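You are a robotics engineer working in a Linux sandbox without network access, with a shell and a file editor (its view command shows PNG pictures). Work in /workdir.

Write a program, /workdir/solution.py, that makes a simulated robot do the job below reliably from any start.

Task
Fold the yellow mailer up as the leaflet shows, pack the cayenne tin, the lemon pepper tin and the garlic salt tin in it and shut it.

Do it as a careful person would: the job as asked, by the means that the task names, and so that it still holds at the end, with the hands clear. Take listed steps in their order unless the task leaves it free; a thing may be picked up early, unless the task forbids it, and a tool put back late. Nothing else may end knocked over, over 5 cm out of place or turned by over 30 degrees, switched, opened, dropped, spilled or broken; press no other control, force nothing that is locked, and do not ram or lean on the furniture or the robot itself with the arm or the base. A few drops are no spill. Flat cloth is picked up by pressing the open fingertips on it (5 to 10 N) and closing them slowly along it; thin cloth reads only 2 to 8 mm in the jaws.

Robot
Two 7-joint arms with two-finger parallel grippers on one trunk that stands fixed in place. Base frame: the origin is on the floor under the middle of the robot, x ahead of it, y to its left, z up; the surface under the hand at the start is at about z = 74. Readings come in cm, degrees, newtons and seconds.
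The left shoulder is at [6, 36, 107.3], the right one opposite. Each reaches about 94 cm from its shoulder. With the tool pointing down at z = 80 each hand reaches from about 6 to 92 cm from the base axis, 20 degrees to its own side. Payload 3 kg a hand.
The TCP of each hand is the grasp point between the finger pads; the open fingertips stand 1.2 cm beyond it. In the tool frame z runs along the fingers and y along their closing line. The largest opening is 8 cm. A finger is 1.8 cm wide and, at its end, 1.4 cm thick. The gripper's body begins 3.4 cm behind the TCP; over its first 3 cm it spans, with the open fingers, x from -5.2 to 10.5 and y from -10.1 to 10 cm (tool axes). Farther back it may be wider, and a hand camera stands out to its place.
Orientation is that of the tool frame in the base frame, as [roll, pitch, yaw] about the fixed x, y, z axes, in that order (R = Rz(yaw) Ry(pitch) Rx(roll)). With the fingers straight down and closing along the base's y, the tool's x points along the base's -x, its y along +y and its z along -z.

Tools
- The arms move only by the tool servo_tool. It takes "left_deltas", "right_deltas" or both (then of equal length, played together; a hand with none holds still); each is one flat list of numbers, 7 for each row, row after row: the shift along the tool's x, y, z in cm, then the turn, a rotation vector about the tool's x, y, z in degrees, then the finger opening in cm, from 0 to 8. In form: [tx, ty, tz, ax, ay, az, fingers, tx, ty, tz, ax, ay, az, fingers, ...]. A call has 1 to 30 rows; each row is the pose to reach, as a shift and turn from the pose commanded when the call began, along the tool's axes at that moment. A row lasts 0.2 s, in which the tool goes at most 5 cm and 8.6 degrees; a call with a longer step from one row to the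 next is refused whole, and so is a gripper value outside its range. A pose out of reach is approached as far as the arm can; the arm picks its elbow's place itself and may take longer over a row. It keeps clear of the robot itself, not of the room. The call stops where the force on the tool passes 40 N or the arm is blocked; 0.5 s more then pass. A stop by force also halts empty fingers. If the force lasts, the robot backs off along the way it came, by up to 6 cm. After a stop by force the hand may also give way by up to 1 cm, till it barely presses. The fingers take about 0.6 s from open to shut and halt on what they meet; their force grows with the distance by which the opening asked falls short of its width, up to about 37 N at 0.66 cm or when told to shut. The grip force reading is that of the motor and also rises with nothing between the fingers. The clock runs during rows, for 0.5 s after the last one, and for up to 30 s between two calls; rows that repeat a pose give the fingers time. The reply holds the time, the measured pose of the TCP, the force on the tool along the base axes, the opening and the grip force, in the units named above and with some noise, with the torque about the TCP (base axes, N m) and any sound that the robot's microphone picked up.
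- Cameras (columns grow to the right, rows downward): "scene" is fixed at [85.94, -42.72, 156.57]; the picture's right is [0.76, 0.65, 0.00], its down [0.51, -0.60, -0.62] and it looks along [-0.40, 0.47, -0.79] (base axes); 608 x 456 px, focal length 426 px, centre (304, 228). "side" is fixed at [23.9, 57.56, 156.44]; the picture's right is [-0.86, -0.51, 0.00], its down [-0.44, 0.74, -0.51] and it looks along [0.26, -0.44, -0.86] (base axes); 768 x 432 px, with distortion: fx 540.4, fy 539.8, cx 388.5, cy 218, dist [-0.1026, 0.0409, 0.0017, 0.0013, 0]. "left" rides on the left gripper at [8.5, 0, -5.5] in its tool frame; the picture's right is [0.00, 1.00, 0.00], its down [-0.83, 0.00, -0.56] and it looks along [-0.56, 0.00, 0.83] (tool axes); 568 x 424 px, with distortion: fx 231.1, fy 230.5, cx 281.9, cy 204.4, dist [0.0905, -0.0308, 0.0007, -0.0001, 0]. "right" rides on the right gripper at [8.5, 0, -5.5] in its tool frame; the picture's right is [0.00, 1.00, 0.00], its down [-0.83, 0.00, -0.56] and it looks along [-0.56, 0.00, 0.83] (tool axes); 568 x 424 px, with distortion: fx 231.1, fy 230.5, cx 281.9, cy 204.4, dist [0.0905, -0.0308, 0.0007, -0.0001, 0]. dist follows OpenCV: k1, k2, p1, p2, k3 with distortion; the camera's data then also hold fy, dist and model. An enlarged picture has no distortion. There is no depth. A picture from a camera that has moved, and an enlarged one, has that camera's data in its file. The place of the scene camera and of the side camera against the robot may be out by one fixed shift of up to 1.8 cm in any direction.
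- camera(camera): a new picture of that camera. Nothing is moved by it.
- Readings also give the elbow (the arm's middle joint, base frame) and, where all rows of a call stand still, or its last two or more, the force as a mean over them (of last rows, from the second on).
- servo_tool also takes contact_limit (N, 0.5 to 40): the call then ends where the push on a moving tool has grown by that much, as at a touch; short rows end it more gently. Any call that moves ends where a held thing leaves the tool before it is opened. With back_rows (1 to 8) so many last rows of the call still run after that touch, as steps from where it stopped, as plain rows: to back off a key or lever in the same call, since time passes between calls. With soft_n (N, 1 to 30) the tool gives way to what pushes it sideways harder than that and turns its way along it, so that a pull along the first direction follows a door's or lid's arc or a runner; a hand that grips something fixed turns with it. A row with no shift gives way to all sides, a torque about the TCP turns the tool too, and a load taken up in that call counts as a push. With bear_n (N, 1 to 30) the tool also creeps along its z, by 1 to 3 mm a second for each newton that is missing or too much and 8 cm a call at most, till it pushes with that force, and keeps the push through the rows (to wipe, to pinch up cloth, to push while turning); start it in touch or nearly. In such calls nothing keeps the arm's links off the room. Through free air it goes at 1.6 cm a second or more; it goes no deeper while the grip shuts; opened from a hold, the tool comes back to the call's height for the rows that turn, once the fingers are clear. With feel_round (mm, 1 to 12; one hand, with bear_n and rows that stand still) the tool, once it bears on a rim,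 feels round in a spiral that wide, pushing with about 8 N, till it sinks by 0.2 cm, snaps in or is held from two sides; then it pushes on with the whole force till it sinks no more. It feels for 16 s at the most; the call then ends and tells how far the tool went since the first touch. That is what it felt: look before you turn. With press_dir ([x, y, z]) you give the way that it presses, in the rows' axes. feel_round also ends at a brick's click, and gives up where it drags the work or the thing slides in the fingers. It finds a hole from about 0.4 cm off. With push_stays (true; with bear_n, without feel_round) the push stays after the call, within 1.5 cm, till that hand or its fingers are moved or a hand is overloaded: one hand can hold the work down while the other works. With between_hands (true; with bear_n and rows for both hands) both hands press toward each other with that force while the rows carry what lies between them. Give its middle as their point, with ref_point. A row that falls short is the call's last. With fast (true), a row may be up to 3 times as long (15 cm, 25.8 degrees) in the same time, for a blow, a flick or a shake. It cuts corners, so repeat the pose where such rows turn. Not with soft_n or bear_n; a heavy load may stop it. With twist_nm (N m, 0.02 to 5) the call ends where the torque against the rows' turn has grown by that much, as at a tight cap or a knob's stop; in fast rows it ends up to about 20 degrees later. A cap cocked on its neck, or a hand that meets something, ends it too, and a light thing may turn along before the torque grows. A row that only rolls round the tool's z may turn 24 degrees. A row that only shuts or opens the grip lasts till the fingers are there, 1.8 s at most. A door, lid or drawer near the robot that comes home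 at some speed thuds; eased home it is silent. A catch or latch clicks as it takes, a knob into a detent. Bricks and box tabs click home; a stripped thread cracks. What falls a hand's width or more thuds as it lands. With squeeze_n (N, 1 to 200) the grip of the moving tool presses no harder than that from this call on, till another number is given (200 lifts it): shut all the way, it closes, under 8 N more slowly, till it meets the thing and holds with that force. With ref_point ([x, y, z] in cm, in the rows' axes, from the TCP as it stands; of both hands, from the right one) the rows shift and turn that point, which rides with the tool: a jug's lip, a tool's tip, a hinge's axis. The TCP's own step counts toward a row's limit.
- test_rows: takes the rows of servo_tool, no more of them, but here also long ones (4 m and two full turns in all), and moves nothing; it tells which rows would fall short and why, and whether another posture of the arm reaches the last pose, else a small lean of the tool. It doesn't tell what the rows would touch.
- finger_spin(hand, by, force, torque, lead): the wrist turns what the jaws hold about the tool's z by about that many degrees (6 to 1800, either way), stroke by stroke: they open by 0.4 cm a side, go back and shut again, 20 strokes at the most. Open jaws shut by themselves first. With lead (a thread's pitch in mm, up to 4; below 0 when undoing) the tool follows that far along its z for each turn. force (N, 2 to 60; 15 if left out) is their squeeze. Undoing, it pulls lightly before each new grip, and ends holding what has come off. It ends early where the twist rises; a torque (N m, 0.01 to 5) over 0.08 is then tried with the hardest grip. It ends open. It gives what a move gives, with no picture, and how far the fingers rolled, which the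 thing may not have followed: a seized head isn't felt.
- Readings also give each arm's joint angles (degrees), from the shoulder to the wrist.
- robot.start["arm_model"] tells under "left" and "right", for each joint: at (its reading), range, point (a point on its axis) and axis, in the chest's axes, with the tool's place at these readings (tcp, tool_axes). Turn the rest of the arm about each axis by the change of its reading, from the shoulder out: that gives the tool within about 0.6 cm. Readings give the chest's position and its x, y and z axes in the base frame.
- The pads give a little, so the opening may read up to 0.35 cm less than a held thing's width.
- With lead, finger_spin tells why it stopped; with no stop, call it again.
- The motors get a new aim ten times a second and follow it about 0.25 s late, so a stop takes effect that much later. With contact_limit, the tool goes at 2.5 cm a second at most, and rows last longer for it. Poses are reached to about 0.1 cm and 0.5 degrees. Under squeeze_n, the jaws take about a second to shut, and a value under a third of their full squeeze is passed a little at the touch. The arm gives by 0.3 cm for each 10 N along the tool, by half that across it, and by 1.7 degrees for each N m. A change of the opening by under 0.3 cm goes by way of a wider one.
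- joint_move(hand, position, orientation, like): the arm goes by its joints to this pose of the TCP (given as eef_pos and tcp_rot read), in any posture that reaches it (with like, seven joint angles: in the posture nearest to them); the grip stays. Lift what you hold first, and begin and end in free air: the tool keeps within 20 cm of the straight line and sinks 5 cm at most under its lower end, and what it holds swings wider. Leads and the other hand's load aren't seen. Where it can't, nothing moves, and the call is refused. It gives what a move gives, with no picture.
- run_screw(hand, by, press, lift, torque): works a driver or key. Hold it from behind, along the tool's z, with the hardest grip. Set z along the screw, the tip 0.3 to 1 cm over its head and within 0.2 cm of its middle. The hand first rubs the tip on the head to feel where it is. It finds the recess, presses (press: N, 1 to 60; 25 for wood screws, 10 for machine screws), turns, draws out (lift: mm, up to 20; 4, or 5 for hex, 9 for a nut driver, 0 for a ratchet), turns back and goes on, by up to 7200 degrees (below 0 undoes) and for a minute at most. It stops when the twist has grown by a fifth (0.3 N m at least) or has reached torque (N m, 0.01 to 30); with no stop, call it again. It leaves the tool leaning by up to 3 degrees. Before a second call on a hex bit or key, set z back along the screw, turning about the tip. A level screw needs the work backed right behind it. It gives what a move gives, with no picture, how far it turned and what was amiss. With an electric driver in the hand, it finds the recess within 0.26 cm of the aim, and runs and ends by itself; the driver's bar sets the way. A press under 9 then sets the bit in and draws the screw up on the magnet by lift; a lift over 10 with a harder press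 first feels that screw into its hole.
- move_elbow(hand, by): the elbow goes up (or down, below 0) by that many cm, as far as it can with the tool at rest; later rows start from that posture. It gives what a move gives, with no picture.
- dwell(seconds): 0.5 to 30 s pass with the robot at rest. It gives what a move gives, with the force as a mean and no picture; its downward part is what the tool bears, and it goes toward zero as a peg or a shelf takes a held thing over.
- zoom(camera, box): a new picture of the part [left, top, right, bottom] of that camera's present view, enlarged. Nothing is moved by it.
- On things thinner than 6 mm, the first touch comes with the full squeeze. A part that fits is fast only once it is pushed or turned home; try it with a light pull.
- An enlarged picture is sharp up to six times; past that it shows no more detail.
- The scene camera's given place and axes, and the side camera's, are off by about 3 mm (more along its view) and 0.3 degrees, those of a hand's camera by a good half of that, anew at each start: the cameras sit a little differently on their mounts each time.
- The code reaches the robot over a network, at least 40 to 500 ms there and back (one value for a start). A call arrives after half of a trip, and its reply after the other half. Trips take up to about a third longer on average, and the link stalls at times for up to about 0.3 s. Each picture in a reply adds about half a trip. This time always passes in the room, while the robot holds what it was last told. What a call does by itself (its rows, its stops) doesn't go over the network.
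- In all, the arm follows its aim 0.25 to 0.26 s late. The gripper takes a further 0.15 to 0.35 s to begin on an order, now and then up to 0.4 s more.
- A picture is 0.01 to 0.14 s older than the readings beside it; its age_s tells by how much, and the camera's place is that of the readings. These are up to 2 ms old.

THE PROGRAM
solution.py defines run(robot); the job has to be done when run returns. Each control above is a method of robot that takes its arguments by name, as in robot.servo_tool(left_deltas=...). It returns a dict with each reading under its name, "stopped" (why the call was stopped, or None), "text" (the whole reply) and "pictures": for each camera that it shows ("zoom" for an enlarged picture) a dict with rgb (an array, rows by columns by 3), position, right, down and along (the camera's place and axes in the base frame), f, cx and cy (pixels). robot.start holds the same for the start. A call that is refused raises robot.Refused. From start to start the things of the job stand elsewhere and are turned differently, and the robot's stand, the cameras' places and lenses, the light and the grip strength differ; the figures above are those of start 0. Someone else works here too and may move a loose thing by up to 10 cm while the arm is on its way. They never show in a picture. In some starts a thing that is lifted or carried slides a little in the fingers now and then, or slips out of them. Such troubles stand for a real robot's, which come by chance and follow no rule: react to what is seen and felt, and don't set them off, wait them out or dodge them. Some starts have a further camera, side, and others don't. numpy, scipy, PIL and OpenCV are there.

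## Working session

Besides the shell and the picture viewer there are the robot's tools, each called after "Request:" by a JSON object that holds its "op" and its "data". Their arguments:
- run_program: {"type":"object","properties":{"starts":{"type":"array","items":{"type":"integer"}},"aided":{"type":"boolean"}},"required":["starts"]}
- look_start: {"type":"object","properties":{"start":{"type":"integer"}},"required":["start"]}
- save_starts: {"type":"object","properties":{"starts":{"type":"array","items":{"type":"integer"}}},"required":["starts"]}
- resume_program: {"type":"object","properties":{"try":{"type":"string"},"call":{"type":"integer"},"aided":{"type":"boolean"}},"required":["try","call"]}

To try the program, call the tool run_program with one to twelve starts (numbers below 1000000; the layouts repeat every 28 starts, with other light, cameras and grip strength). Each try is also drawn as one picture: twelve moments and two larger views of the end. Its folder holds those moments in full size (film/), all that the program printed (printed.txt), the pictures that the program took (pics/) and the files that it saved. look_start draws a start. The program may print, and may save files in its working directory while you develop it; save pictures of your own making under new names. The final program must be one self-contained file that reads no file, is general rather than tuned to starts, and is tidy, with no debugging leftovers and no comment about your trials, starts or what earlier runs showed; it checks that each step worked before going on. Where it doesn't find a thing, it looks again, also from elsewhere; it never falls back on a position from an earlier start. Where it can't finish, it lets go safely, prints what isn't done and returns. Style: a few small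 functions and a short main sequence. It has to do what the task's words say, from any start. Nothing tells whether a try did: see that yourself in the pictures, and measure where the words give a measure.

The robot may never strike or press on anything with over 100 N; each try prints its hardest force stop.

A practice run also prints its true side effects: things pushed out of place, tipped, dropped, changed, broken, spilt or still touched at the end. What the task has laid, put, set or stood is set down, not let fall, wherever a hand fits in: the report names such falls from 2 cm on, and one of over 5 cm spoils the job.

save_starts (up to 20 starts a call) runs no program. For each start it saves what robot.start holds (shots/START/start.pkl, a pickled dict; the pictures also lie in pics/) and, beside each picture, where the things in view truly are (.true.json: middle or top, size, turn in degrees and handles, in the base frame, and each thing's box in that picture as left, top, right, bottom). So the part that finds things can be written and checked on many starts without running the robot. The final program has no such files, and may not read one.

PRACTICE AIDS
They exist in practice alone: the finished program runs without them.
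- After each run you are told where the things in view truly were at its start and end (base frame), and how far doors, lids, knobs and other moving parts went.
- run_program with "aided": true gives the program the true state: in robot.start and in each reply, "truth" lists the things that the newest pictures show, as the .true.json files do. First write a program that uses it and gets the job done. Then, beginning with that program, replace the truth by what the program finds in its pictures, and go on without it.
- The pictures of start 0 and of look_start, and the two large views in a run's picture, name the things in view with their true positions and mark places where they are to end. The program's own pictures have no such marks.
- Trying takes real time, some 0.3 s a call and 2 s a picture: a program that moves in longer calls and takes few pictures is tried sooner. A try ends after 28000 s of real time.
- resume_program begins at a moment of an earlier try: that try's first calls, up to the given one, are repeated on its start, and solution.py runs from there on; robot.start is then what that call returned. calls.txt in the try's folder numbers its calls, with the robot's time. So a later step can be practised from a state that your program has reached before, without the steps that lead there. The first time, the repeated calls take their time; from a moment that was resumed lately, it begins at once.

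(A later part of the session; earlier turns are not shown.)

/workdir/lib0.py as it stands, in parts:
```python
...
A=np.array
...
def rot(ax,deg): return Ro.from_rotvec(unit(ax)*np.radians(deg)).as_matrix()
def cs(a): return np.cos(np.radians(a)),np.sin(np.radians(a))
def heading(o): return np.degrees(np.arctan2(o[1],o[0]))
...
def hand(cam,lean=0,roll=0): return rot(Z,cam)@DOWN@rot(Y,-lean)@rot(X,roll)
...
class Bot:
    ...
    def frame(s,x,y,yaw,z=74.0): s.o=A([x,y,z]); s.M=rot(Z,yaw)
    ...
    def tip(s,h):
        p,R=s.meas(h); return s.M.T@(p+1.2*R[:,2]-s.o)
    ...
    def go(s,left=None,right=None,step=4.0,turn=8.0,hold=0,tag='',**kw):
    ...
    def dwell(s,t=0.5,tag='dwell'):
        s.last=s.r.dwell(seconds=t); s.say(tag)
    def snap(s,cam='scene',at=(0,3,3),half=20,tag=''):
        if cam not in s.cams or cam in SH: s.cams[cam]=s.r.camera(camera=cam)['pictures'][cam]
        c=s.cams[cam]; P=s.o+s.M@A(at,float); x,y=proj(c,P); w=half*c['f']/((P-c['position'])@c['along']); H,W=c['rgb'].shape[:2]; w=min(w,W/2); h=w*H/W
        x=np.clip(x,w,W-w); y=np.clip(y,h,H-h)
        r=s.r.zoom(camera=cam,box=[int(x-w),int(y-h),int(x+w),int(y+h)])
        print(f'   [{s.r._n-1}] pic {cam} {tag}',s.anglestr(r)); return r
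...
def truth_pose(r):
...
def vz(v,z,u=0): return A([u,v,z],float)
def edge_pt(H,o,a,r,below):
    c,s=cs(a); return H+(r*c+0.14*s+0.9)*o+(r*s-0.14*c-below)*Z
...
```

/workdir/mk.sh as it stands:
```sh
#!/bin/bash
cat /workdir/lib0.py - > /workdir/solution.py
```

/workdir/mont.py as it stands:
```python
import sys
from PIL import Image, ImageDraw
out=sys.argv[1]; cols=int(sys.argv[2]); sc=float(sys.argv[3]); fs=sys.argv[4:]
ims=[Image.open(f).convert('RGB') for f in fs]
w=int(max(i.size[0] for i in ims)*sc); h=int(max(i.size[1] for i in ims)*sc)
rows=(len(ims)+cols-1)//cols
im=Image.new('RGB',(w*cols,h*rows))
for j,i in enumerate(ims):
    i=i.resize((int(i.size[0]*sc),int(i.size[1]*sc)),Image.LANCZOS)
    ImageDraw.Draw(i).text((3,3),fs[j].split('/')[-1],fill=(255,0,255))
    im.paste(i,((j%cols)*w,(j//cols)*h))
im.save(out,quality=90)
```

Request:
{"op": "run_program", "data": {"starts": [5], "aided": true}}

```text
start 5: the program ran to its end; ended at 53 s after 28 calls; force stops 0; side effects: fry mailer lid is still touched; picture: runs/025_start5/film.png
truly, at the start (base frame, cm): yellow mailer middle [43.6, 19.5, 74.1], turned -26.0 degrees; cayenne tin middle [39.0, -8.6, 75.6], turned -139.0 degrees; yellow mailer inside top [43.8, 19.8, 74.3], turned -26.0 degrees; lemon pepper tin middle [44.2, -15.3, 75.6], turned -144.0 degrees; garlic salt tin middle [49.4, -22.0, 75.6], turned -138.0 degrees; yellow mailer lid middle [50.7, 33.9, 74.1], turned to -0.0 degrees (shut 90.0, open 0.0); yellow mailer right lid wing middle [60.4, 29.2, 74.1], turned to 0.0 degrees (shut 90.0, open 0.0); yellow mailer tuck flap middle [54.0, 40.7, 74.1], turned to -0.0 degrees (shut 90.0, open 0.0); yellow mailer back wall middle [47.2, 26.8, 74.1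], turned to -0.0 degrees (shut 90.0, open 0.0); yellow mailer right back ear middle [57.7, 21.5, 74.1], turned to 0.0 degrees (shut 90.0, open 0.0); yellow mailer leaflet middle [78.8, 28.2, 87.3], turned -101.0 degrees; yellow mailer left lid wing middle [40.9, 38.7, 74.1], turned to 0.0 degrees (shut 90.0, open 0.0); yellow mailer right outer wall middle [55.2, 13.9, 74.1], turned to -0.0 degrees (shut 90.0, open 0.0); yellow mailer left back ear middle [36.6, 31.8, 74.1], turned to 0.0 degrees (shut 90.0, open 0.0); yellow mailer right wall top middle [58.1, 12.4, 74.1], turned to -0.0 degrees (shut 90.0, open 0.0); small teal board middle [44.2, -15.3, 74.4], turned -142.0 degrees
truly, at the end (base frame, cm): yellow mailer middle [44.2, 20.4, 74.2], turned -26.0 degrees; cayenne tin middle [39.0, -8.6, 75.6], turned -139.0 degrees; yellow mailer inside top [44.4, 20.8, 74.3], turned -26.0 degrees; lemon pepper tin middle [44.2, -15.3, 75.6], turned -144.0 degrees; garlic salt tin middle [49.4, -22.0, 75.6], turned -138.0 degrees; yellow mailer lid middle [51.2, 34.8, 74.1], turned to 0.1 degrees (shut 90.0, open 0.0); yellow mailer front wall middle [40.6, 13.2, 74.2], turned to 0.4 degrees (shut 90.0, open 0.0); yellow mailer tuck flap middle [54.6, 41.6, 74.2], turned to 0.2 degrees (shut 90.0, open 0.0); yellow mailer back wall middle [47.8, 27.7, 74.2], turned to -0.1 degrees (shut 90.0, open 0.0); yellow mailer right lid wing middle [61.0, 30.1, 74.2], turned to 0.2 degrees (shut 90.0, open 0.0); yellow mailer left lid wing middle [41.5, 39.6, 74.2], turned to 0.2 degrees (shut 90.0, open 0.0); yellow mailer left front ear middle [30.1, 18.4, 74.2], turned to -0.0 degrees (shut 90.0, open 0.0); yellow mailer right front ear middle [51.2, 8.1, 74.2], turned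 to -0.0 degrees (shut 90.0, open 0.0); yellow mailer right back ear middle [58.2, 22.4, 74.2], turned to 0.0 degrees (shut 90.0, open 0.0); yellow mailer left back ear middle [37.1, 32.7, 74.2], turned to 0.0 degrees (shut 90.0, open 0.0); yellow mailer left outer wall middle [32.7, 26.0, 74.2], turned to 0.0 degrees (shut 90.0, open 0.0)
truly, parts that move: yellow mailer lid turns from 90 (shut) to 0 (open) degrees: -0 at the start, -0 to 3.4 on the way, 0.1 at the end; yellow mailer right lid wing turns from 90 (shut) to 0 (open) degrees: 0 at the start, 0 to 0.2 on the way, 0.2 at the end; yellow mailer tuck flap turns from 90 (shut) to 0 (open) degrees: -0 at the start, -0 to 0.2 on the way, 0.2 at the end; yellow mailer back wall turns from 90 (shut) to 0 (open) degrees: -0 at the start, -0.2 to 6.5 on the way, -0.1 at the end; yellow mailer right back ear turns from 90 (shut) to 0 (open) degrees: 0 at the start, 0 to 0 on the way, 0 at the end; yellow mailer left lid wing turns from 90 (shut) to 0 (open) degrees: 0 at the start, 0 to 0.2 on the way, 0.2 at the end; yellow mailer right outer wall turns from 90 (shut) to 0 (open) degrees: -0 at the start, -0 to -0 on the way, -0 at the end; yellow mailer left back ear turns from 90 (shut) to 0 (open) degrees: 0 at the start, 0 to 0 on the way, 0 at the end
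[1] above L[-0.01 16.01 11.95] R[  0.01 -13.05  12.02] M=43.6,19.5,-26.0
   [3] pic side  
[4] hover R[ -0.01 -12.6    0.15] 
[5] align R[ -0.07 -11.56   0.14] M=43.8,19.8,-26.3
[6] press L[ 0.06 15.87  0.52] d[ 0.06 -0.13  0.62] F[-3.1 -5.6 17. ] R[  0.   -12.     0.04] F[-0.2 -1.7  5.3] M=43.8,19.8,-26.1
[7] push R[  0.   -11.84   0.02] d[ 0.   -0.17  0.12] F[-1.1 -5.8  7.7] M=43.9,19.9,-26.3
[8] stroke R[  0.04 -11.76   0.94] d[ 0.04 -0.15 -0.14] F[ 0.5 -3.2 -0.3] M=44.0,20.0,-26.0 tilt3 bw=1 l=2
[9] stroke R[ -0.01 -11.53   2.31] d[-0.01 -0.38 -0.17] F[ 0.3 -9.4  0.8] M=44.0,20.1,-26.1 tilt7 bw=4 l=3
[10] stroke R[  0.04 -11.06   3.42] d[ 0.04 -0.66 -0.35] F[  0.8 -15.5   1.5] M=44.2,20.4,-26.2 tilt10 bw=6 fw=2
[11] stroke R[-0.05 -9.37  4.74] M=44.2,20.5,-26.3 bw=0 fw=0 l=0
[12] stroke R[-0.01 -7.02  5.92] 
[13] slide R[ 0.02 -7.    4.62] 
[14] poke R[-0.05 -5.39  4.57] 
[15] poke R[-0.01 -3.95  4.11] M=44.2,20.4,-26.4
[16] poke R[ 0.04 -2.72  3.13] M=44.2,20.4,-26.3
[17] poke R[-0.01 -2.25  2.55] 
[18] dwell L[ 0.16 16.31  0.53] d[0.16 0.31 0.63] F[-0.9  4.7 14.2] R[-0.01 -2.25  2.56] 
[19] back R[ -0.01 -10.13   8.15] M=44.2,20.4,-26.4
[21] push back 80 R[ 0.01 -4.87  4.63] M=44.2,20.4,-26.1
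[22]    released R[-0.02 -3.17  4.68] 
[23] push back 70 R[-0.01 -5.55  4.29] 
[24]    released R[-0.01 -3.14  4.59] 
[25] push back 60 R[-0.02 -6.14  4.07] 
[26]    released R[-0.01 -3.15  4.58] 
[27] push back 45 R[-0.06 -6.86  3.33] 
[28]    released R[-0.07 -3.16  4.6 ] M=44.2,20.4,-26.3
```

```bash
cd /workdir; cat >> lib0.py <<'E'
def poke(H,o,a,r,lean=0):
    c,s=cs(a); n=s*o-c*Z; R=hand(heading(o),lean)
    return (H+r*(c*o+s*Z)+0.14*n+0.9*np.clip((R[:,0]@n)*5,-1,1)*R[:,0],R)
E
./mk.sh <<'E'
def job(b,robot):
    b.frame(*truth_pose(robot.start))
    RR=hand(-90); RL=hand(90,20); H=vz(-5.15,0.14); o=-Y; L=5.9
    b.go(left=((0,6,12),RL,6),right=((0,-13,12),RR,4),tag='above')
    b.go(left=((0,2,1.2),),right=((0,-12.6,1),))
    b.snap(cam='side',at=(0,3,5),half=28)
    G=lambda w,**k: b.go(right=w,**k)
    G(((0,-12.6,0.14),),step=0.3,tag='hover')
    G(((0,-11.55,0.14),),step=0.15,tag='align')
    b.o=b.o+b.M@A([0,b.tip('right')[1]+0.9+11.05,0])
    b.go(left=((0,1.5,-0.1),),right=((0,-12.0,-0.05),),step=0.3,tag='press')
    G((H+(L+0.62)*o-0.19*Z,),step=0.07,hold=1,tag='push')
    for aa in ((3,7,12),(17,22,27),(32,37,42),(47,52,57),(62,67,72,77,82)):
        G([(edge_pt(H,o,a,L-0.25+0.3*np.clip((a-30)/45,0,1),0.1),hand(-90,max(0,a-50)*0.4)) for a in aa],step=0.6,tag='stroke')
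    G(poke(H,o,85,4.5,25),step=0.5,tag='slide')
    r=4.5
    for a in (100,120,140,150): G([poke(H,o,x,r,28) for x in (a-10,a)],step=0.8,hold=3,tag='poke')
    b.dwell(6)
    G([poke(H,o,a,r,28) for a in range(140,79,-10)]+[(H+4*o+4*Z,),(H+5*o+8*Z,)],step=1,tag='back')
    b.go(left=[((0,3,3),),((0,20,25),)])
    R0=hand(180)
    G((vz(-5.15,9),R0,4)); G((vz(-5.15,2.8),R0,4),step=1.5); G((vz(-5.15,2.8),R0,0),hold=4,tag='pinch')
    for dz in (0.5,1,2,4): G((vz(-5.15,2.8+dz),),step=0.5,tag='lift')
    b.snap(cam='side',at=(0,3,5),half=28)
    for a in (10,20,30): G((H+4*Z+2.66*vz(-cs(a)[1],cs(a)[0]),rot(X,a)@R0),step=0.5,turn=3,tag='tilt %d'%a)
    b.snap(cam='side',at=(0,3,5),half=28)
    G((vz(-5.15,2.8),R0),step=0.5,turn=3,tag='down'); G((vz(-5.15,2.8),R0,4),hold=4,tag='open')
E
```

```text
(no output)
```

Request:
{"op": "run_program", "data": {"starts": [5], "aided": true}}

```text
start 5: the program ran to its end; ended at 13 s after 9 calls; force stops 0; side effects: fry mailer is still touched; picture: runs/026_start5/film.png
truly, at the start (base frame, cm): yellow mailer middle [43.6, 19.5, 74.1], turned -26.0 degrees; cayenne tin middle [39.0, -8.6, 75.6], turned -139.0 degrees; yellow mailer inside top [43.8, 19.8, 74.3], turned -26.0 degrees; lemon pepper tin middle [44.2, -15.3, 75.6], turned -144.0 degrees; garlic salt tin middle [49.4, -22.0, 75.6], turned -138.0 degrees; yellow mailer lid middle [50.7, 33.9, 74.1], turned to -0.0 degrees (shut 90.0, open 0.0); yellow mailer right lid wing middle [60.4, 29.2, 74.1], turned to 0.0 degrees (shut 90.0, open 0.0); yellow mailer tuck flap middle [54.0, 40.7, 74.1], turned to -0.0 degrees (shut 90.0, open 0.0); yellow mailer back wall middle [47.2, 26.8, 74.1], turned to -0.0 degrees (shut 90.0,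 open 0.0); yellow mailer right back ear middle [57.7, 21.5, 74.1], turned to 0.0 degrees (shut 90.0, open 0.0); yellow mailer leaflet middle [78.8, 28.2, 87.3], turned -101.0 degrees; yellow mailer left lid wing middle [40.9, 38.7, 74.1], turned to 0.0 degrees (shut 90.0, open 0.0); yellow mailer right outer wall middle [55.2, 13.9, 74.1], turned to -0.0 degrees (shut 90.0, open 0.0); yellow mailer left back ear middle [36.6, 31.8, 74.1], turned to 0.0 degrees (shut 90.0, open 0.0); yellow mailer right wall top middle [58.1, 12.4, 74.1], turned to -0.0 degrees (shut 90.0, open 0.0); small teal board middle [44.2, -15.3, 74.4], turned -142.0 degrees
truly, at the end (base frame, cm): yellow mailer middle [43.7, 19.7, 74.1], turned -26.0 degrees; cayenne tin middle [39.0, -8.6, 75.6], turned -139.0 degrees; yellow mailer inside top [43.9, 20.1, 74.3], turned -26.0 degrees; lemon pepper tin middle [44.2, -15.3, 75.6], turned -144.0 degrees; garlic salt tin middle [49.4, -22.0, 75.6], turned -138.0 degrees; yellow mailer front wall middle [40.2, 12.4, 74.2], turned to 0.0 degrees (shut 90.0, open 0.0); yellow mailer back wall middle [47.3, 27.0, 74.1], turned to 0.0 degrees (shut 90.0, open 0.0); yellow mailer left front ear middle [29.7, 17.7, 74.2], turned to 0.0 degrees (shut 90.0, open 0.0); yellow mailer right front ear middle [50.8, 7.4, 74.2], turned to 0.0 degrees (shut 90.0, open 0.0); yellow mailer right outer wall middle [55.3, 14.1, 74.1], turned to 0.0 degrees (shut 90.0, open 0.0); yellow mailer left outer wall middle [32.2, 25.3, 74.1], turned to 0.0 degrees (shut 90.0, open 0.0); yellow mailer right back ear middle [57.8, 21.7, 74.2], turned to 0.0 degrees (shut 90.0, open 0.0); yellow mailer left back ear middle [36.7, 32.0, 74.2], turned to 0.0 degrees (shut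 90.0, open 0.0); yellow mailer lid middle [50.7, 34.1, 74.2], turned to -0.0 degrees (shut 90.0, open 0.0); yellow mailer right wall top middle [58.2, 12.7, 74.2], turned to -0.0 degrees (shut 90.0, open 0.0); yellow mailer left wall top middle [29.3, 26.7, 74.2], turned to -0.0 degrees (shut 90.0, open 0.0)
truly, parts that move: yellow mailer lid turns from 90 (shut) to 0 (open) degrees: -0 at the start, -0 to -0 on the way, -0 at the end; yellow mailer right lid wing turns from 90 (shut) to 0 (open) degrees: 0 at the start, 0 to 0 on the way, 0 at the end; yellow mailer tuck flap turns from 90 (shut) to 0 (open) degrees: -0 at the start, -0 to -0 on the way, -0 at the end; yellow mailer back wall turns from 90 (shut) to 0 (open) degrees: -0 at the start, -0 to -0 on the way, 0 at the end; yellow mailer right back ear turns from 90 (shut) to 0 (open) degrees: 0 at the start, 0 to 0 on the way, 0 at the end; yellow mailer left lid wing turns from 90 (shut) to 0 (open) degrees: 0 at the start, 0 to 0 on the way, 0 at the end; yellow mailer right outer wall turns from 90 (shut) to 0 (open) degrees: -0 at the start, -0 to -0 on the way, 0 at the end; yellow mailer left back ear turns from 90 (shut) to 0 (open) degrees: 0 at the start, 0 to 0 on the way, 0 at the end
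[1] above L[ 0.06  6.04 12.01] F[0.3 1.2 0.6] R[  0.02 -13.05  12.06] M=43.6,19.5,-25.9
   [3] pic side  M=43.6,19.5,-26.0
[4] hover R[ -0.03 -12.59   0.09] 
[5] align R[ -0.01 -11.68   0.06] M=43.7,19.7,-26.0
[6] press L[-0.    1.58  0.59] d[-0.    0.08  0.69] F[-4.3 -0.8 19.7] R[ -0.01 -12.08   0.03] F[-0.5  1.2  4.5] 
[7] push R[ -0.01 -12.08   0.03] F[0.4 1.5 4.1] q[ 38  36  14 123 -21  23   5] right hand out of reach, approached as far as the arm can: row 5 (row 5: the arm would meet the other arm; short by 0.3 cm and 0.0 degrees) 
HALT
   [8] pic side  
   [9] pic scene
```

```bash
cd /workdir; python3 mont.py pics/b.jpg 2 1 runs/026_start5/pics/00[89]_zoom.png; tail -5 runs/026_start5/calls.txt | cut -c1-300
```

```text
5 9.2 s servo_tool
6 10.8 s servo_tool
7 12.4 s servo_tool
8 12.5 s zoom
9 12.7 s zoomTraceback (most recent call last):
  File "/workdir/mont.py", line 4, in <module>
    ims=[Image.open(f).convert('RGB') for f in fs]
         ~~~~~~~~~~^^^
    fp = builtins.open(filename, "rb")
FileNotFoundError: [Errno 2] No such file or directory: 'runs/026_start5/pics/00[89]_zoom.png'
```

View /workdir/pics/b.jpg

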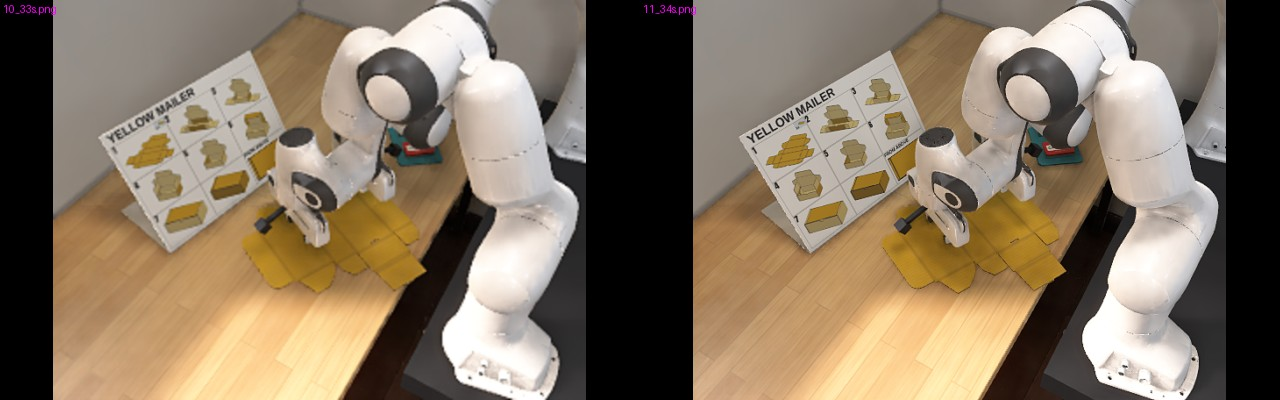

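```bash
cd /workdir; ls runs/026_start5 runs/026_start5/pics runs/025_start5/pics; cat runs/026_start5/calls.txt
```

```text
runs/025_start5/pics:
000_left.json
000_left.png
000_right.json
000_right.png
000_scene.json
000_scene.png
000_side.json
000_side.png
004_zoom.json
004_zoom.png

runs/026_start5:
calls.txt
film
film.png
pics
printed.txt
solution.py

runs/026_start5/pics:
000_left.json
000_left.png
000_right.json
000_right.png
000_scene.json
000_scene.png
000_side.json
000_side.png
004_zoom.json
004_zoom.png
010_zoom.json
010_zoom.png
011_zoom.json
011_zoom.png
1 4.3 s servo_tool
2 5.5 s servo_tool
3 5.6 s zoom
4 7.2 s servo_tool
5 9.2 s servo_tool
6 10.8 s servo_tool
7 12.4 s servo_tool
8 12.5 s zoom
9 12.7 s zoom
```

```bash
cd /workdir; cat > last.sh <<'E'
#!/bin/bash
# last.sh N cols scale : montage of the last N program pictures of the newest run
d=$(ls -d runs/* | tail -1); python3 mont.py pics/b.jpg ${2:-2} ${3:-1} $(ls $d/pics/*.png | grep -v '/000_' | tail -${1:-2})
E
chmod +x last.sh; ./last.sh 2
```

```text
(no output)
```

View /workdir/pics/b.jpg

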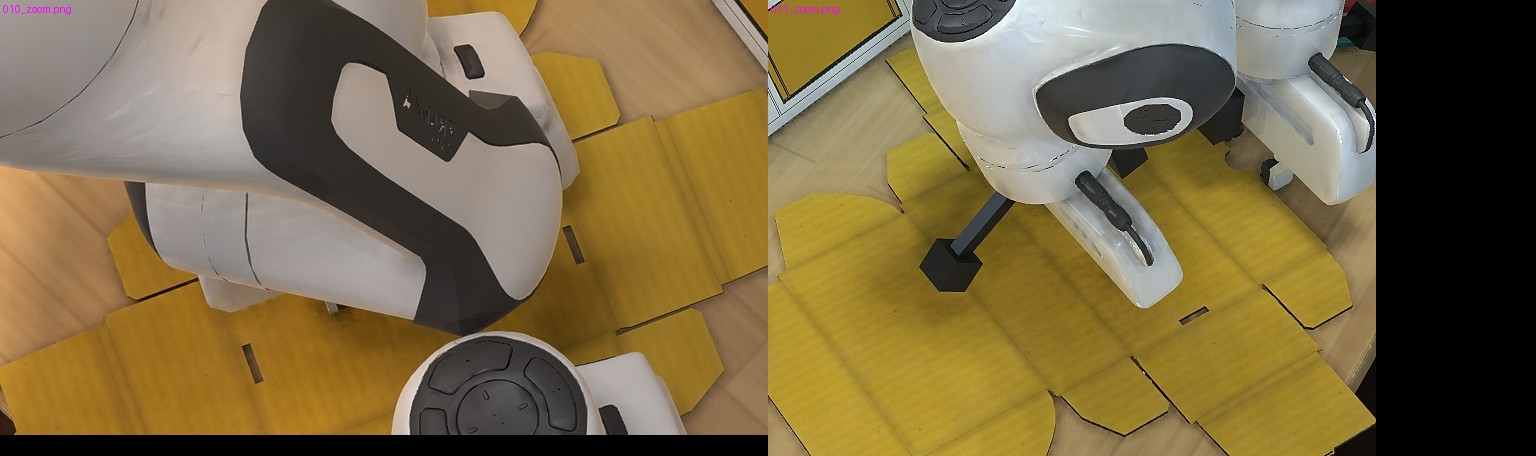

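```bash
cd /workdir; ls; cat lib0.py; cat mk.sh; cat last.sh
```

```text
geo.py
last.sh
lay.py
lib0.py
mk.sh
mont.py
ortho.py
pics
runs
shots
solution.py
start0
summ.py
tab.py
import numpy as np, cv2, time
from scipy.spatial.transform import Rotation as Ro
A=np.array
np.set_printoptions(suppress=True)
def unit(v): v=A(v,float); return v/np.linalg.norm(v)
def rot(ax,deg): return Ro.from_rotvec(unit(ax)*np.radians(deg)).as_matrix()
def cs(a): return np.cos(np.radians(a)),np.sin(np.radians(a))
def heading(o): return np.degrees(np.arctan2(o[1],o[0]))
def wrap(a,mid=0): return (a-mid+180)%360-180+mid
X,Y,Z=np.eye(3)
DOWN=np.diag([1.,-1,-1])
def hand(cam,lean=0,roll=0): return rot(Z,cam)@DOWN@rot(Y,-lean)@rot(X,roll)
def tilt(R,toward,deg): return rot(np.cross(Z,[*cs(toward),0]),deg)@R
def split(R):
    ax=np.cross(-Z,R[:,2]); n=np.linalg.norm(ax); sw=ax/n*np.arctan2(n,-R[2,2]) if n>1e-9 else ax
    return heading((Ro.from_rotvec(-sw).as_matrix()@R)[:,0]),sw
def join(tw,sw): return Ro.from_rotvec(sw).as_matrix()@rot(Z,tw)@DOWN
def proj(c,P):
    d=A(P,float)-c['position']; z=d@c['along']; x=d@c['right']/z; y=d@c['down']/z
    if 'dist' in c:
        k1,k2,p1,p2,k3=c['dist']; r2=x*x+y*y; k=1+k1*r2+k2*r2*r2
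        x,y=x*k+2*p1*x*y+p2*(r2+2*x*x), y*k+p1*(r2+2*y*y)+2*p2*x*y
    return c['cx']+c['f']*x, c['cy']+c.get('fy',c['f'])*y
SH={'left':A([6,36,107.3]),'right':A([6,-36,107.3])}
class Bot:
    joints=False; verbose=True
    def __init__(s,robot):
        s.r=robot; s.last=robot.start; s.o=np.zeros(3); s.M=np.eye(3); s.cmd={}; s.var={}; s.cams=dict(robot.start.get('pictures') or {})
        if 'left_eef_pos' not in s.last: s.last=robot.dwell(seconds=0.5)
        for h in SH: s.sync(h); s.cmd[h][2]=float(np.clip(s.last[h+'_grip_width'],0,8))
    def frame(s,x,y,yaw,z=74.0): s.o=A([x,y,z]); s.M=rot(Z,yaw)
    def meas(s,h):
        R=Ro.from_euler('xyz',s.last[h+'_tcp_rot'],degrees=True).as_matrix(); return A(s.last[h+'_eef_pos']),R
    def sync(s,h):
        p,R=s.meas(h); s.cmd[h]=[p,R,s.cmd[h][2] if h in s.cmd else 8.0]; s.var[h]=3.
    def pose(s,h):
        p,R,g=s.cmd[h]; return s.M.T@(p+1.2*R[:,2]-s.o), s.M.T@R, g
    def tip(s,h):
        p,R=s.meas(h); return s.M.T@(p+1.2*R[:,2]-s.o)
    def force(s,h): return s.M.T@A(s.last[h+'_force'])
    def turn(s,h,R0,R1,t1):
        a,b=split(R0)[0],split(R1)[0]; d=wrap(b-a)
        if abs(d)<50: return d
        j7=s.last[h+'_joint angles'][6]; sg=1 if h=='left' else -1
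        daz=heading(t1-SH[h])-heading(s.meas(h)[0]-SH[h]); d0=wrap(a-split(s.meas(h)[1])[0])
        return min((d,d-360,d+360),key=lambda x:abs(j7+sg*(d0+x-daz)+45))
    def go(s,left=None,right=None,step=4.0,turn=8.0,hold=0,tag='',**kw):
        paths={h:([w] if isinstance(w,tuple) else list(w)) for h,w in (('left',left),('right',right)) if w is not None}
        n=max(len(w) for w in paths.values()); rows={h:[] for h in paths}; cur={h:list(s.cmd[h]) for h in paths}
        for i in range(n):
            tg={};k=1
            for h,w in paths.items():
                t,R,g=(tuple(w[min(i,len(w)-1)])+(None,None))[:3]
                R0=cur[h][1]; R=R0 if R is None else s.M@R; g=cur[h][2] if g is None else g
                t0=cur[h][0]+1.2*R0[:,2]; t=t0 if t is None else s.o+s.M@A(t,float)
                a,sw=split(R0); da=s.turn(h,R0,R,t); ds=split(R)[1]-sw
                tg[h]=(t0,t,a,da,sw,ds,g); k=max(k,int(np.ceil(np.linalg.norm(t-t0)/step-1e-6)),int(np.ceil((np.degrees(np.linalg.norm(ds))+abs(da))/turn-1e-6)))
            for h,(t0,t,a,da,sw,ds,g) in tg.items():
                for f in np.arange(1,k+1)/k:
                    R=join(a+da*f,sw+ds*f); rows[h].append([t0+(t-t0)*f-1.2*R[:,2],R,g])
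                cur[h]=rows[h][-1]
        for h in rows: rows[h]+= [rows[h][-1]]*hold
        for a in range(0,len(rows[h]),30):
            args={}
            for h in rows:
                p0,R0,_=s.cmd[h]
                args[h+'_deltas']=[float(x) for p,R,g in rows[h][a:a+30] for x in (*(R0.T@(p-p0)),*Ro.from_matrix(R0.T@R).as_rotvec(degrees=True),g)]
            s.last=s.r.servo_tool(**args,**kw)
            for h in rows: s.cmd[h]=list(rows[h][a:a+30][-1])
            why=s.last['stopped'] or ('short' if 'short by' in s.last['text'] else None)
            if why or 'bear_n' in kw or 'soft_n' in kw:
                for h in (s.cmd if s.last['stopped'] else rows): s.sync(h)
            else:
                for h in rows:
                    if np.linalg.norm(s.force(h))<1.5 and s.tip(h)[2]>0.8:
                        k=s.var[h]/(s.var[h]+1); s.var[h]*=1-k; p,R=s.meas(h)
                        s.cmd[h][0]=s.cmd[h][0]+k*(p-s.cmd[h][0]); s.cmd[h][1]=Ro.from_rotvec(k*Ro.from_matrix(R@s.cmd[h][1].T).as_rotvec()).as_matrix()@s.cmd[h][1]
            if why: break
        s.say(tag,list(rows),why)
        if why and s.strict and 'contact_limit' not in kw: raise Halt
        return why
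    strict=True
    def say(s,tag,hs=('left','right'),why=None):
        extra=[l for l in s.last['text'].split('\n') if not l.startswith(('left_','right_','chest','time','stops so')) and 'joints allow' not in l]
        if tag or extra:
            o=[]
            for h in hs:
                e=np.degrees(Ro.from_matrix(s.meas(h)[1].T@s.cmd[h][1]).magnitude()); d=s.tip(h)-s.pose(h)[0]
                o.append(f"{h[0].upper()}{np.round(s.tip(h),2)}"+(f" d{np.round(d,2)}" if np.abs(d).max()>0.15 else '')+(f" rot{e:.1f}" if e>1 else '')+(f" F{np.round(s.force(h),1)}" if np.abs(s.force(h)).max()>1.2 else '')+(f" g{s.last[h+'_grip_width']}" if abs(s.last[h+'_grip_width']-s.cmd[h][2])>0.05 else '')+(' q%s'%np.round(s.last[h+'_joint angles']).astype(int) if s.joints or why else ''))
            print(f"[{s.r._n-1}] {tag}",*o,*[e[:200] for e in extra],s.anglestr(s.last) if s.verbose else '')
    def dwell(s,t=0.5,tag='dwell'):
        s.last=s.r.dwell(seconds=t); s.say(tag)
    def snap(s,cam='scene',at=(0,3,3),half=20,tag=''):
        if cam not in s.cams or cam in SH: s.cams[cam]=s.r.camera(camera=cam)['pictures'][cam]
        c=s.cams[cam]; P=s.o+s.M@A(at,float); x,y=proj(c,P); w=half*c['f']/((P-c['position'])@c['along']); H,W=c['rgb'].shape[:2]; w=min(w,W/2); h=w*H/W
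        x=np.clip(x,w,W-w); y=np.clip(y,h,H-h)
        r=s.r.zoom(camera=cam,box=[int(x-w),int(y-h),int(x+w),int(y+h)])
        print(f'   [{s.r._n-1}] pic {cam} {tag}',s.anglestr(r)); return r
    shown={}
    def anglestr(s,r):
        o=[]
        for t in r.get('truth') or []:
            if 'now' in t: k=''.join(w[0] for w in t['name'].split()[2:])+('' if 'wing' not in t['name'] else 'g'); v='%d'%round(t['now'])
            elif t['name']=='yellow mailer': k='M'; v='%.1f,%.1f,%.1f'%truth_pose(r)+(f" tilt{t['tilt']}" if t['tilt'] else '')
            else: continue
            if s.shown.get(k,'0')!=v: o.append(k+'='+v); s.shown[k]=v
        return ' '.join(sorted(o))
class Halt(Exception): pass
def truth_pose(r):
    th={t['name'].replace('yellow mailer','').strip():t for t in r['truth']}
    loc={'front wall':(0,-5.15),'back wall':(0,5.15),'left outer wall':(-9.82,0),'right outer wall':(9.82,0)}
    a=[(0,0)];q=[th['']['centre'][:2]]
    for n,p in loc.items():
        if n in th: a.append(p); q.append(th[n]['pivot'][:2])
    for s,sg in (('left',-1),('right',1)):
        if s+' wall top' in th and s+' outer wall' in th and abs(th[s+' outer wall']['now'])<3: a.append((15.74*sg,0)); q.append(th[s+' wall top']['pivot'][:2])
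    if len(a)<2: return (*q[0],th['']['yaw'])
    a=A(a,float)@[1,1j]; q=A(q)@[1,1j]; e=np.sum((q-q.mean())*np.conj(a-a.mean())); e/=abs(e); o=q.mean()-e*a.mean()
    return o.real,o.imag,np.degrees(np.angle(e))
def touch(R,point,n,half=(0.9,1.4)):
    n=A(n,float); c=-sum(np.clip((R[:,i]@n)*6,-1,1)*half[i]*R[:,i] for i in (0,1))
    return A(point,float)-c
def chain(angles,lens,v0=5.15):
    p=A([0,v0,0.14]); a=0
    for t,l in zip(angles,lens):
        a+=t; c,s=cs(a); p=p+l*A([0,c,s])
    return p,A([0,s,-c])
def vz(v,z,u=0): return A([u,v,z],float)
def edge_pt(H,o,a,r,below):
    c,s=cs(a); return H+(r*c+0.14*s+0.9)*o+(r*s-0.14*c-below)*Z
def poke(H,o,a,r,R=None):
    c,s=cs(a); n=s*o-c*Z
    return (H+r*(c*o+s*Z)+0.14*n+0.9*o,R)
def run(robot):
    b=Bot(robot)
    try: job(b,robot)
    except Halt:
        print('HALT'); b.snap('side'); b.snap('scene')
def poke(H,o,a,r,lean=0):
    c,s=cs(a); n=s*o-c*Z; R=hand(heading(o),lean)
    return (H+r*(c*o+s*Z)+0.14*n+0.9*np.clip((R[:,0]@n)*5,-1,1)*R[:,0],R)
#!/bin/bash
cat /workdir/lib0.py - > /workdir/solution.py
#!/bin/bash
# last.sh N cols scale : montage of the last N program pictures of the newest run
d=$(ls -d runs/* | tail -1); python3 mont.py pics/b.jpg ${2:-2} ${3:-1} $(ls $d/pics/*.png | grep -v '/000_' | tail -${1:-2})
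```

```bash
cd /workdir; sed -n '/^def job/,$p' solution.py; ls runs | tail -5; ls shots/0; cat tab.py; cat lay.py
```

```text
def job(b,robot):
    b.frame(*truth_pose(robot.start))
    RR=hand(-90); RL=hand(90,20); H=vz(-5.15,0.14); o=-Y; L=5.9
    b.go(left=((0,6,12),RL,6),right=((0,-13,12),RR,4),tag='above')
    b.go(left=((0,2,1.2),),right=((0,-12.6,1),))
    b.snap(cam='side',at=(0,3,5),half=28)
    G=lambda w,**k: b.go(right=w,**k)
    G(((0,-12.6,0.14),),step=0.3,tag='hover')
    G(((0,-11.55,0.14),),step=0.15,tag='align')
    b.o=b.o+b.M@A([0,b.tip('right')[1]+0.9+11.05,0])
    b.go(left=((0,1.5,-0.1),),right=((0,-12.0,-0.05),),step=0.3,tag='press')
    G((H+(L+0.62)*o-0.19*Z,),step=0.07,hold=1,tag='push')
    for aa in ((3,7,12),(17,22,27),(32,37,42),(47,52,57),(62,67,72,77,82)):
        G([(edge_pt(H,o,a,L-0.25+0.3*np.clip((a-30)/45,0,1),0.1),hand(-90,max(0,a-50)*0.4)) for a in aa],step=0.6,tag='stroke')
    G(poke(H,o,85,4.5,25),step=0.5,tag='slide')
    r=4.5
    for a in (100,120,140,150): G([poke(H,o,x,r,28) for x in (a-10,a)],step=0.8,hold=3,tag='poke')
    b.dwell(6)
    G([poke(H,o,a,r,28) for a in range(140,79,-10)]+[(H+4*o+4*Z,),(H+5*o+8*Z,)],step=1,tag='back')
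    b.go(left=[((0,3,3),),((0,20,25),)])
    R0=hand(180)
    G((vz(-5.15,9),R0,4)); G((vz(-5.15,2.8),R0,4),step=1.5); G((vz(-5.15,2.8),R0,0),hold=4,tag='pinch')
    for dz in (0.5,1,2,4): G((vz(-5.15,2.8+dz),),step=0.5,tag='lift')
    b.snap(cam='side',at=(0,3,5),half=28)
    for a in (10,20,30): G((H+4*Z+2.66*vz(-cs(a)[1],cs(a)[0]),rot(X,a)@R0),step=0.5,turn=3,tag='tilt %d'%a)
    b.snap(cam='side',at=(0,3,5),half=28)
    G((vz(-5.15,2.8),R0),step=0.5,turn=3,tag='down'); G((vz(-5.15,2.8),R0,4),hold=4,tag='open')
022_start14
023_start5
024_start5
025_start5
026_start5
pics
start.pkl
import json,glob,numpy as np
def things(i):
    th={}
    for f in glob.glob(f'shots/{i}/pics/*.true.json'):
        for t in json.load(open(f))['things']: th[t['name']]=t
    return th
if __name__=='__main__':
  for i in range(28):
    th=things(i); m=th['yellow mailer']; l=th.get('yellow mailer leaflet',dict(yaw=0,centre=[0,0],size=[0,0])); b=th.get('small teal board',dict(yaw=0,centre=[0,0],size=[0,0]))
    def corners(t):
        a=np.radians(t['yaw']); e=np.exp(1j*a); c=t['centre'][0]+1j*t['centre'][1]
        return np.array([c+e*(sx*t['size'][0]/2+1j*sy*t['size'][1]/2) for sx in(-1,1) for sy in (-1,1)])
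    lc=corners(l); lc=lc[np.argsort(lc.real)[:2]]; lc=lc[np.argsort(lc.imag)]; bc=corners(b); bm=bc[np.argmax(bc.imag)]
    print(i,'M',m['centre'][:2],m['yaw'],'| leaflet front',np.round(lc,0),'| board left corner',np.round(bm,0), 'dR %.0f'%np.hypot(m['centre'][0]-6,m['centre'][1]+36))
import numpy as np, cv2, pickle, sys
from ortho import proj
S=2.6
tiles=[]
for i in range(28):
    s=pickle.load(open(f'shots/{i}/start.pkl','rb'))
    y,x=np.meshgrid(np.arange(80,-60,-1/S),np.arange(115,20,-1/S)); P=np.stack([x,y,0*x+74],-1)
    out=np.zeros(x.shape+(3,),np.uint8); best=np.full(x.shape,-1.)
    for n in ('side','scene'):
        c=s['pictures'][n]; u,v=proj(c,P); h,w=c['rgb'].shape[:2]
        im=cv2.remap(c['rgb'],u.astype('f4'),v.astype('f4'),cv2.INTER_LINEAR); ok=(u>1)&(v>1)&(u<w-2)&(v<h-2)
        sat=cv2.blur(cv2.cvtColor(im,cv2.COLOR_RGB2HSV)[...,1].astype(float),(5,5)); ok&=sat>best; out[ok]=im[ok]; best[ok]=sat[ok]
    for a in range(30,111,10):
        for b in range(-60,81,10): cv2.circle(out,(int((80-b)*S),int((115-a)*S)),2 if (a==50 and b==0) else 1,(0,0,255) if b else (255,0,0),-1)
    cv2.putText(out,str(i),(2,14),0,0.5,(255,0,255),2); tiles.append(out)
tiles+=[tiles[0]*0]*2
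cv2.imwrite('pics/a.jpg',np.vstack([np.hstack(tiles[k*5:k*5+5]) for k in range(6)])[:,:,::-1])
```

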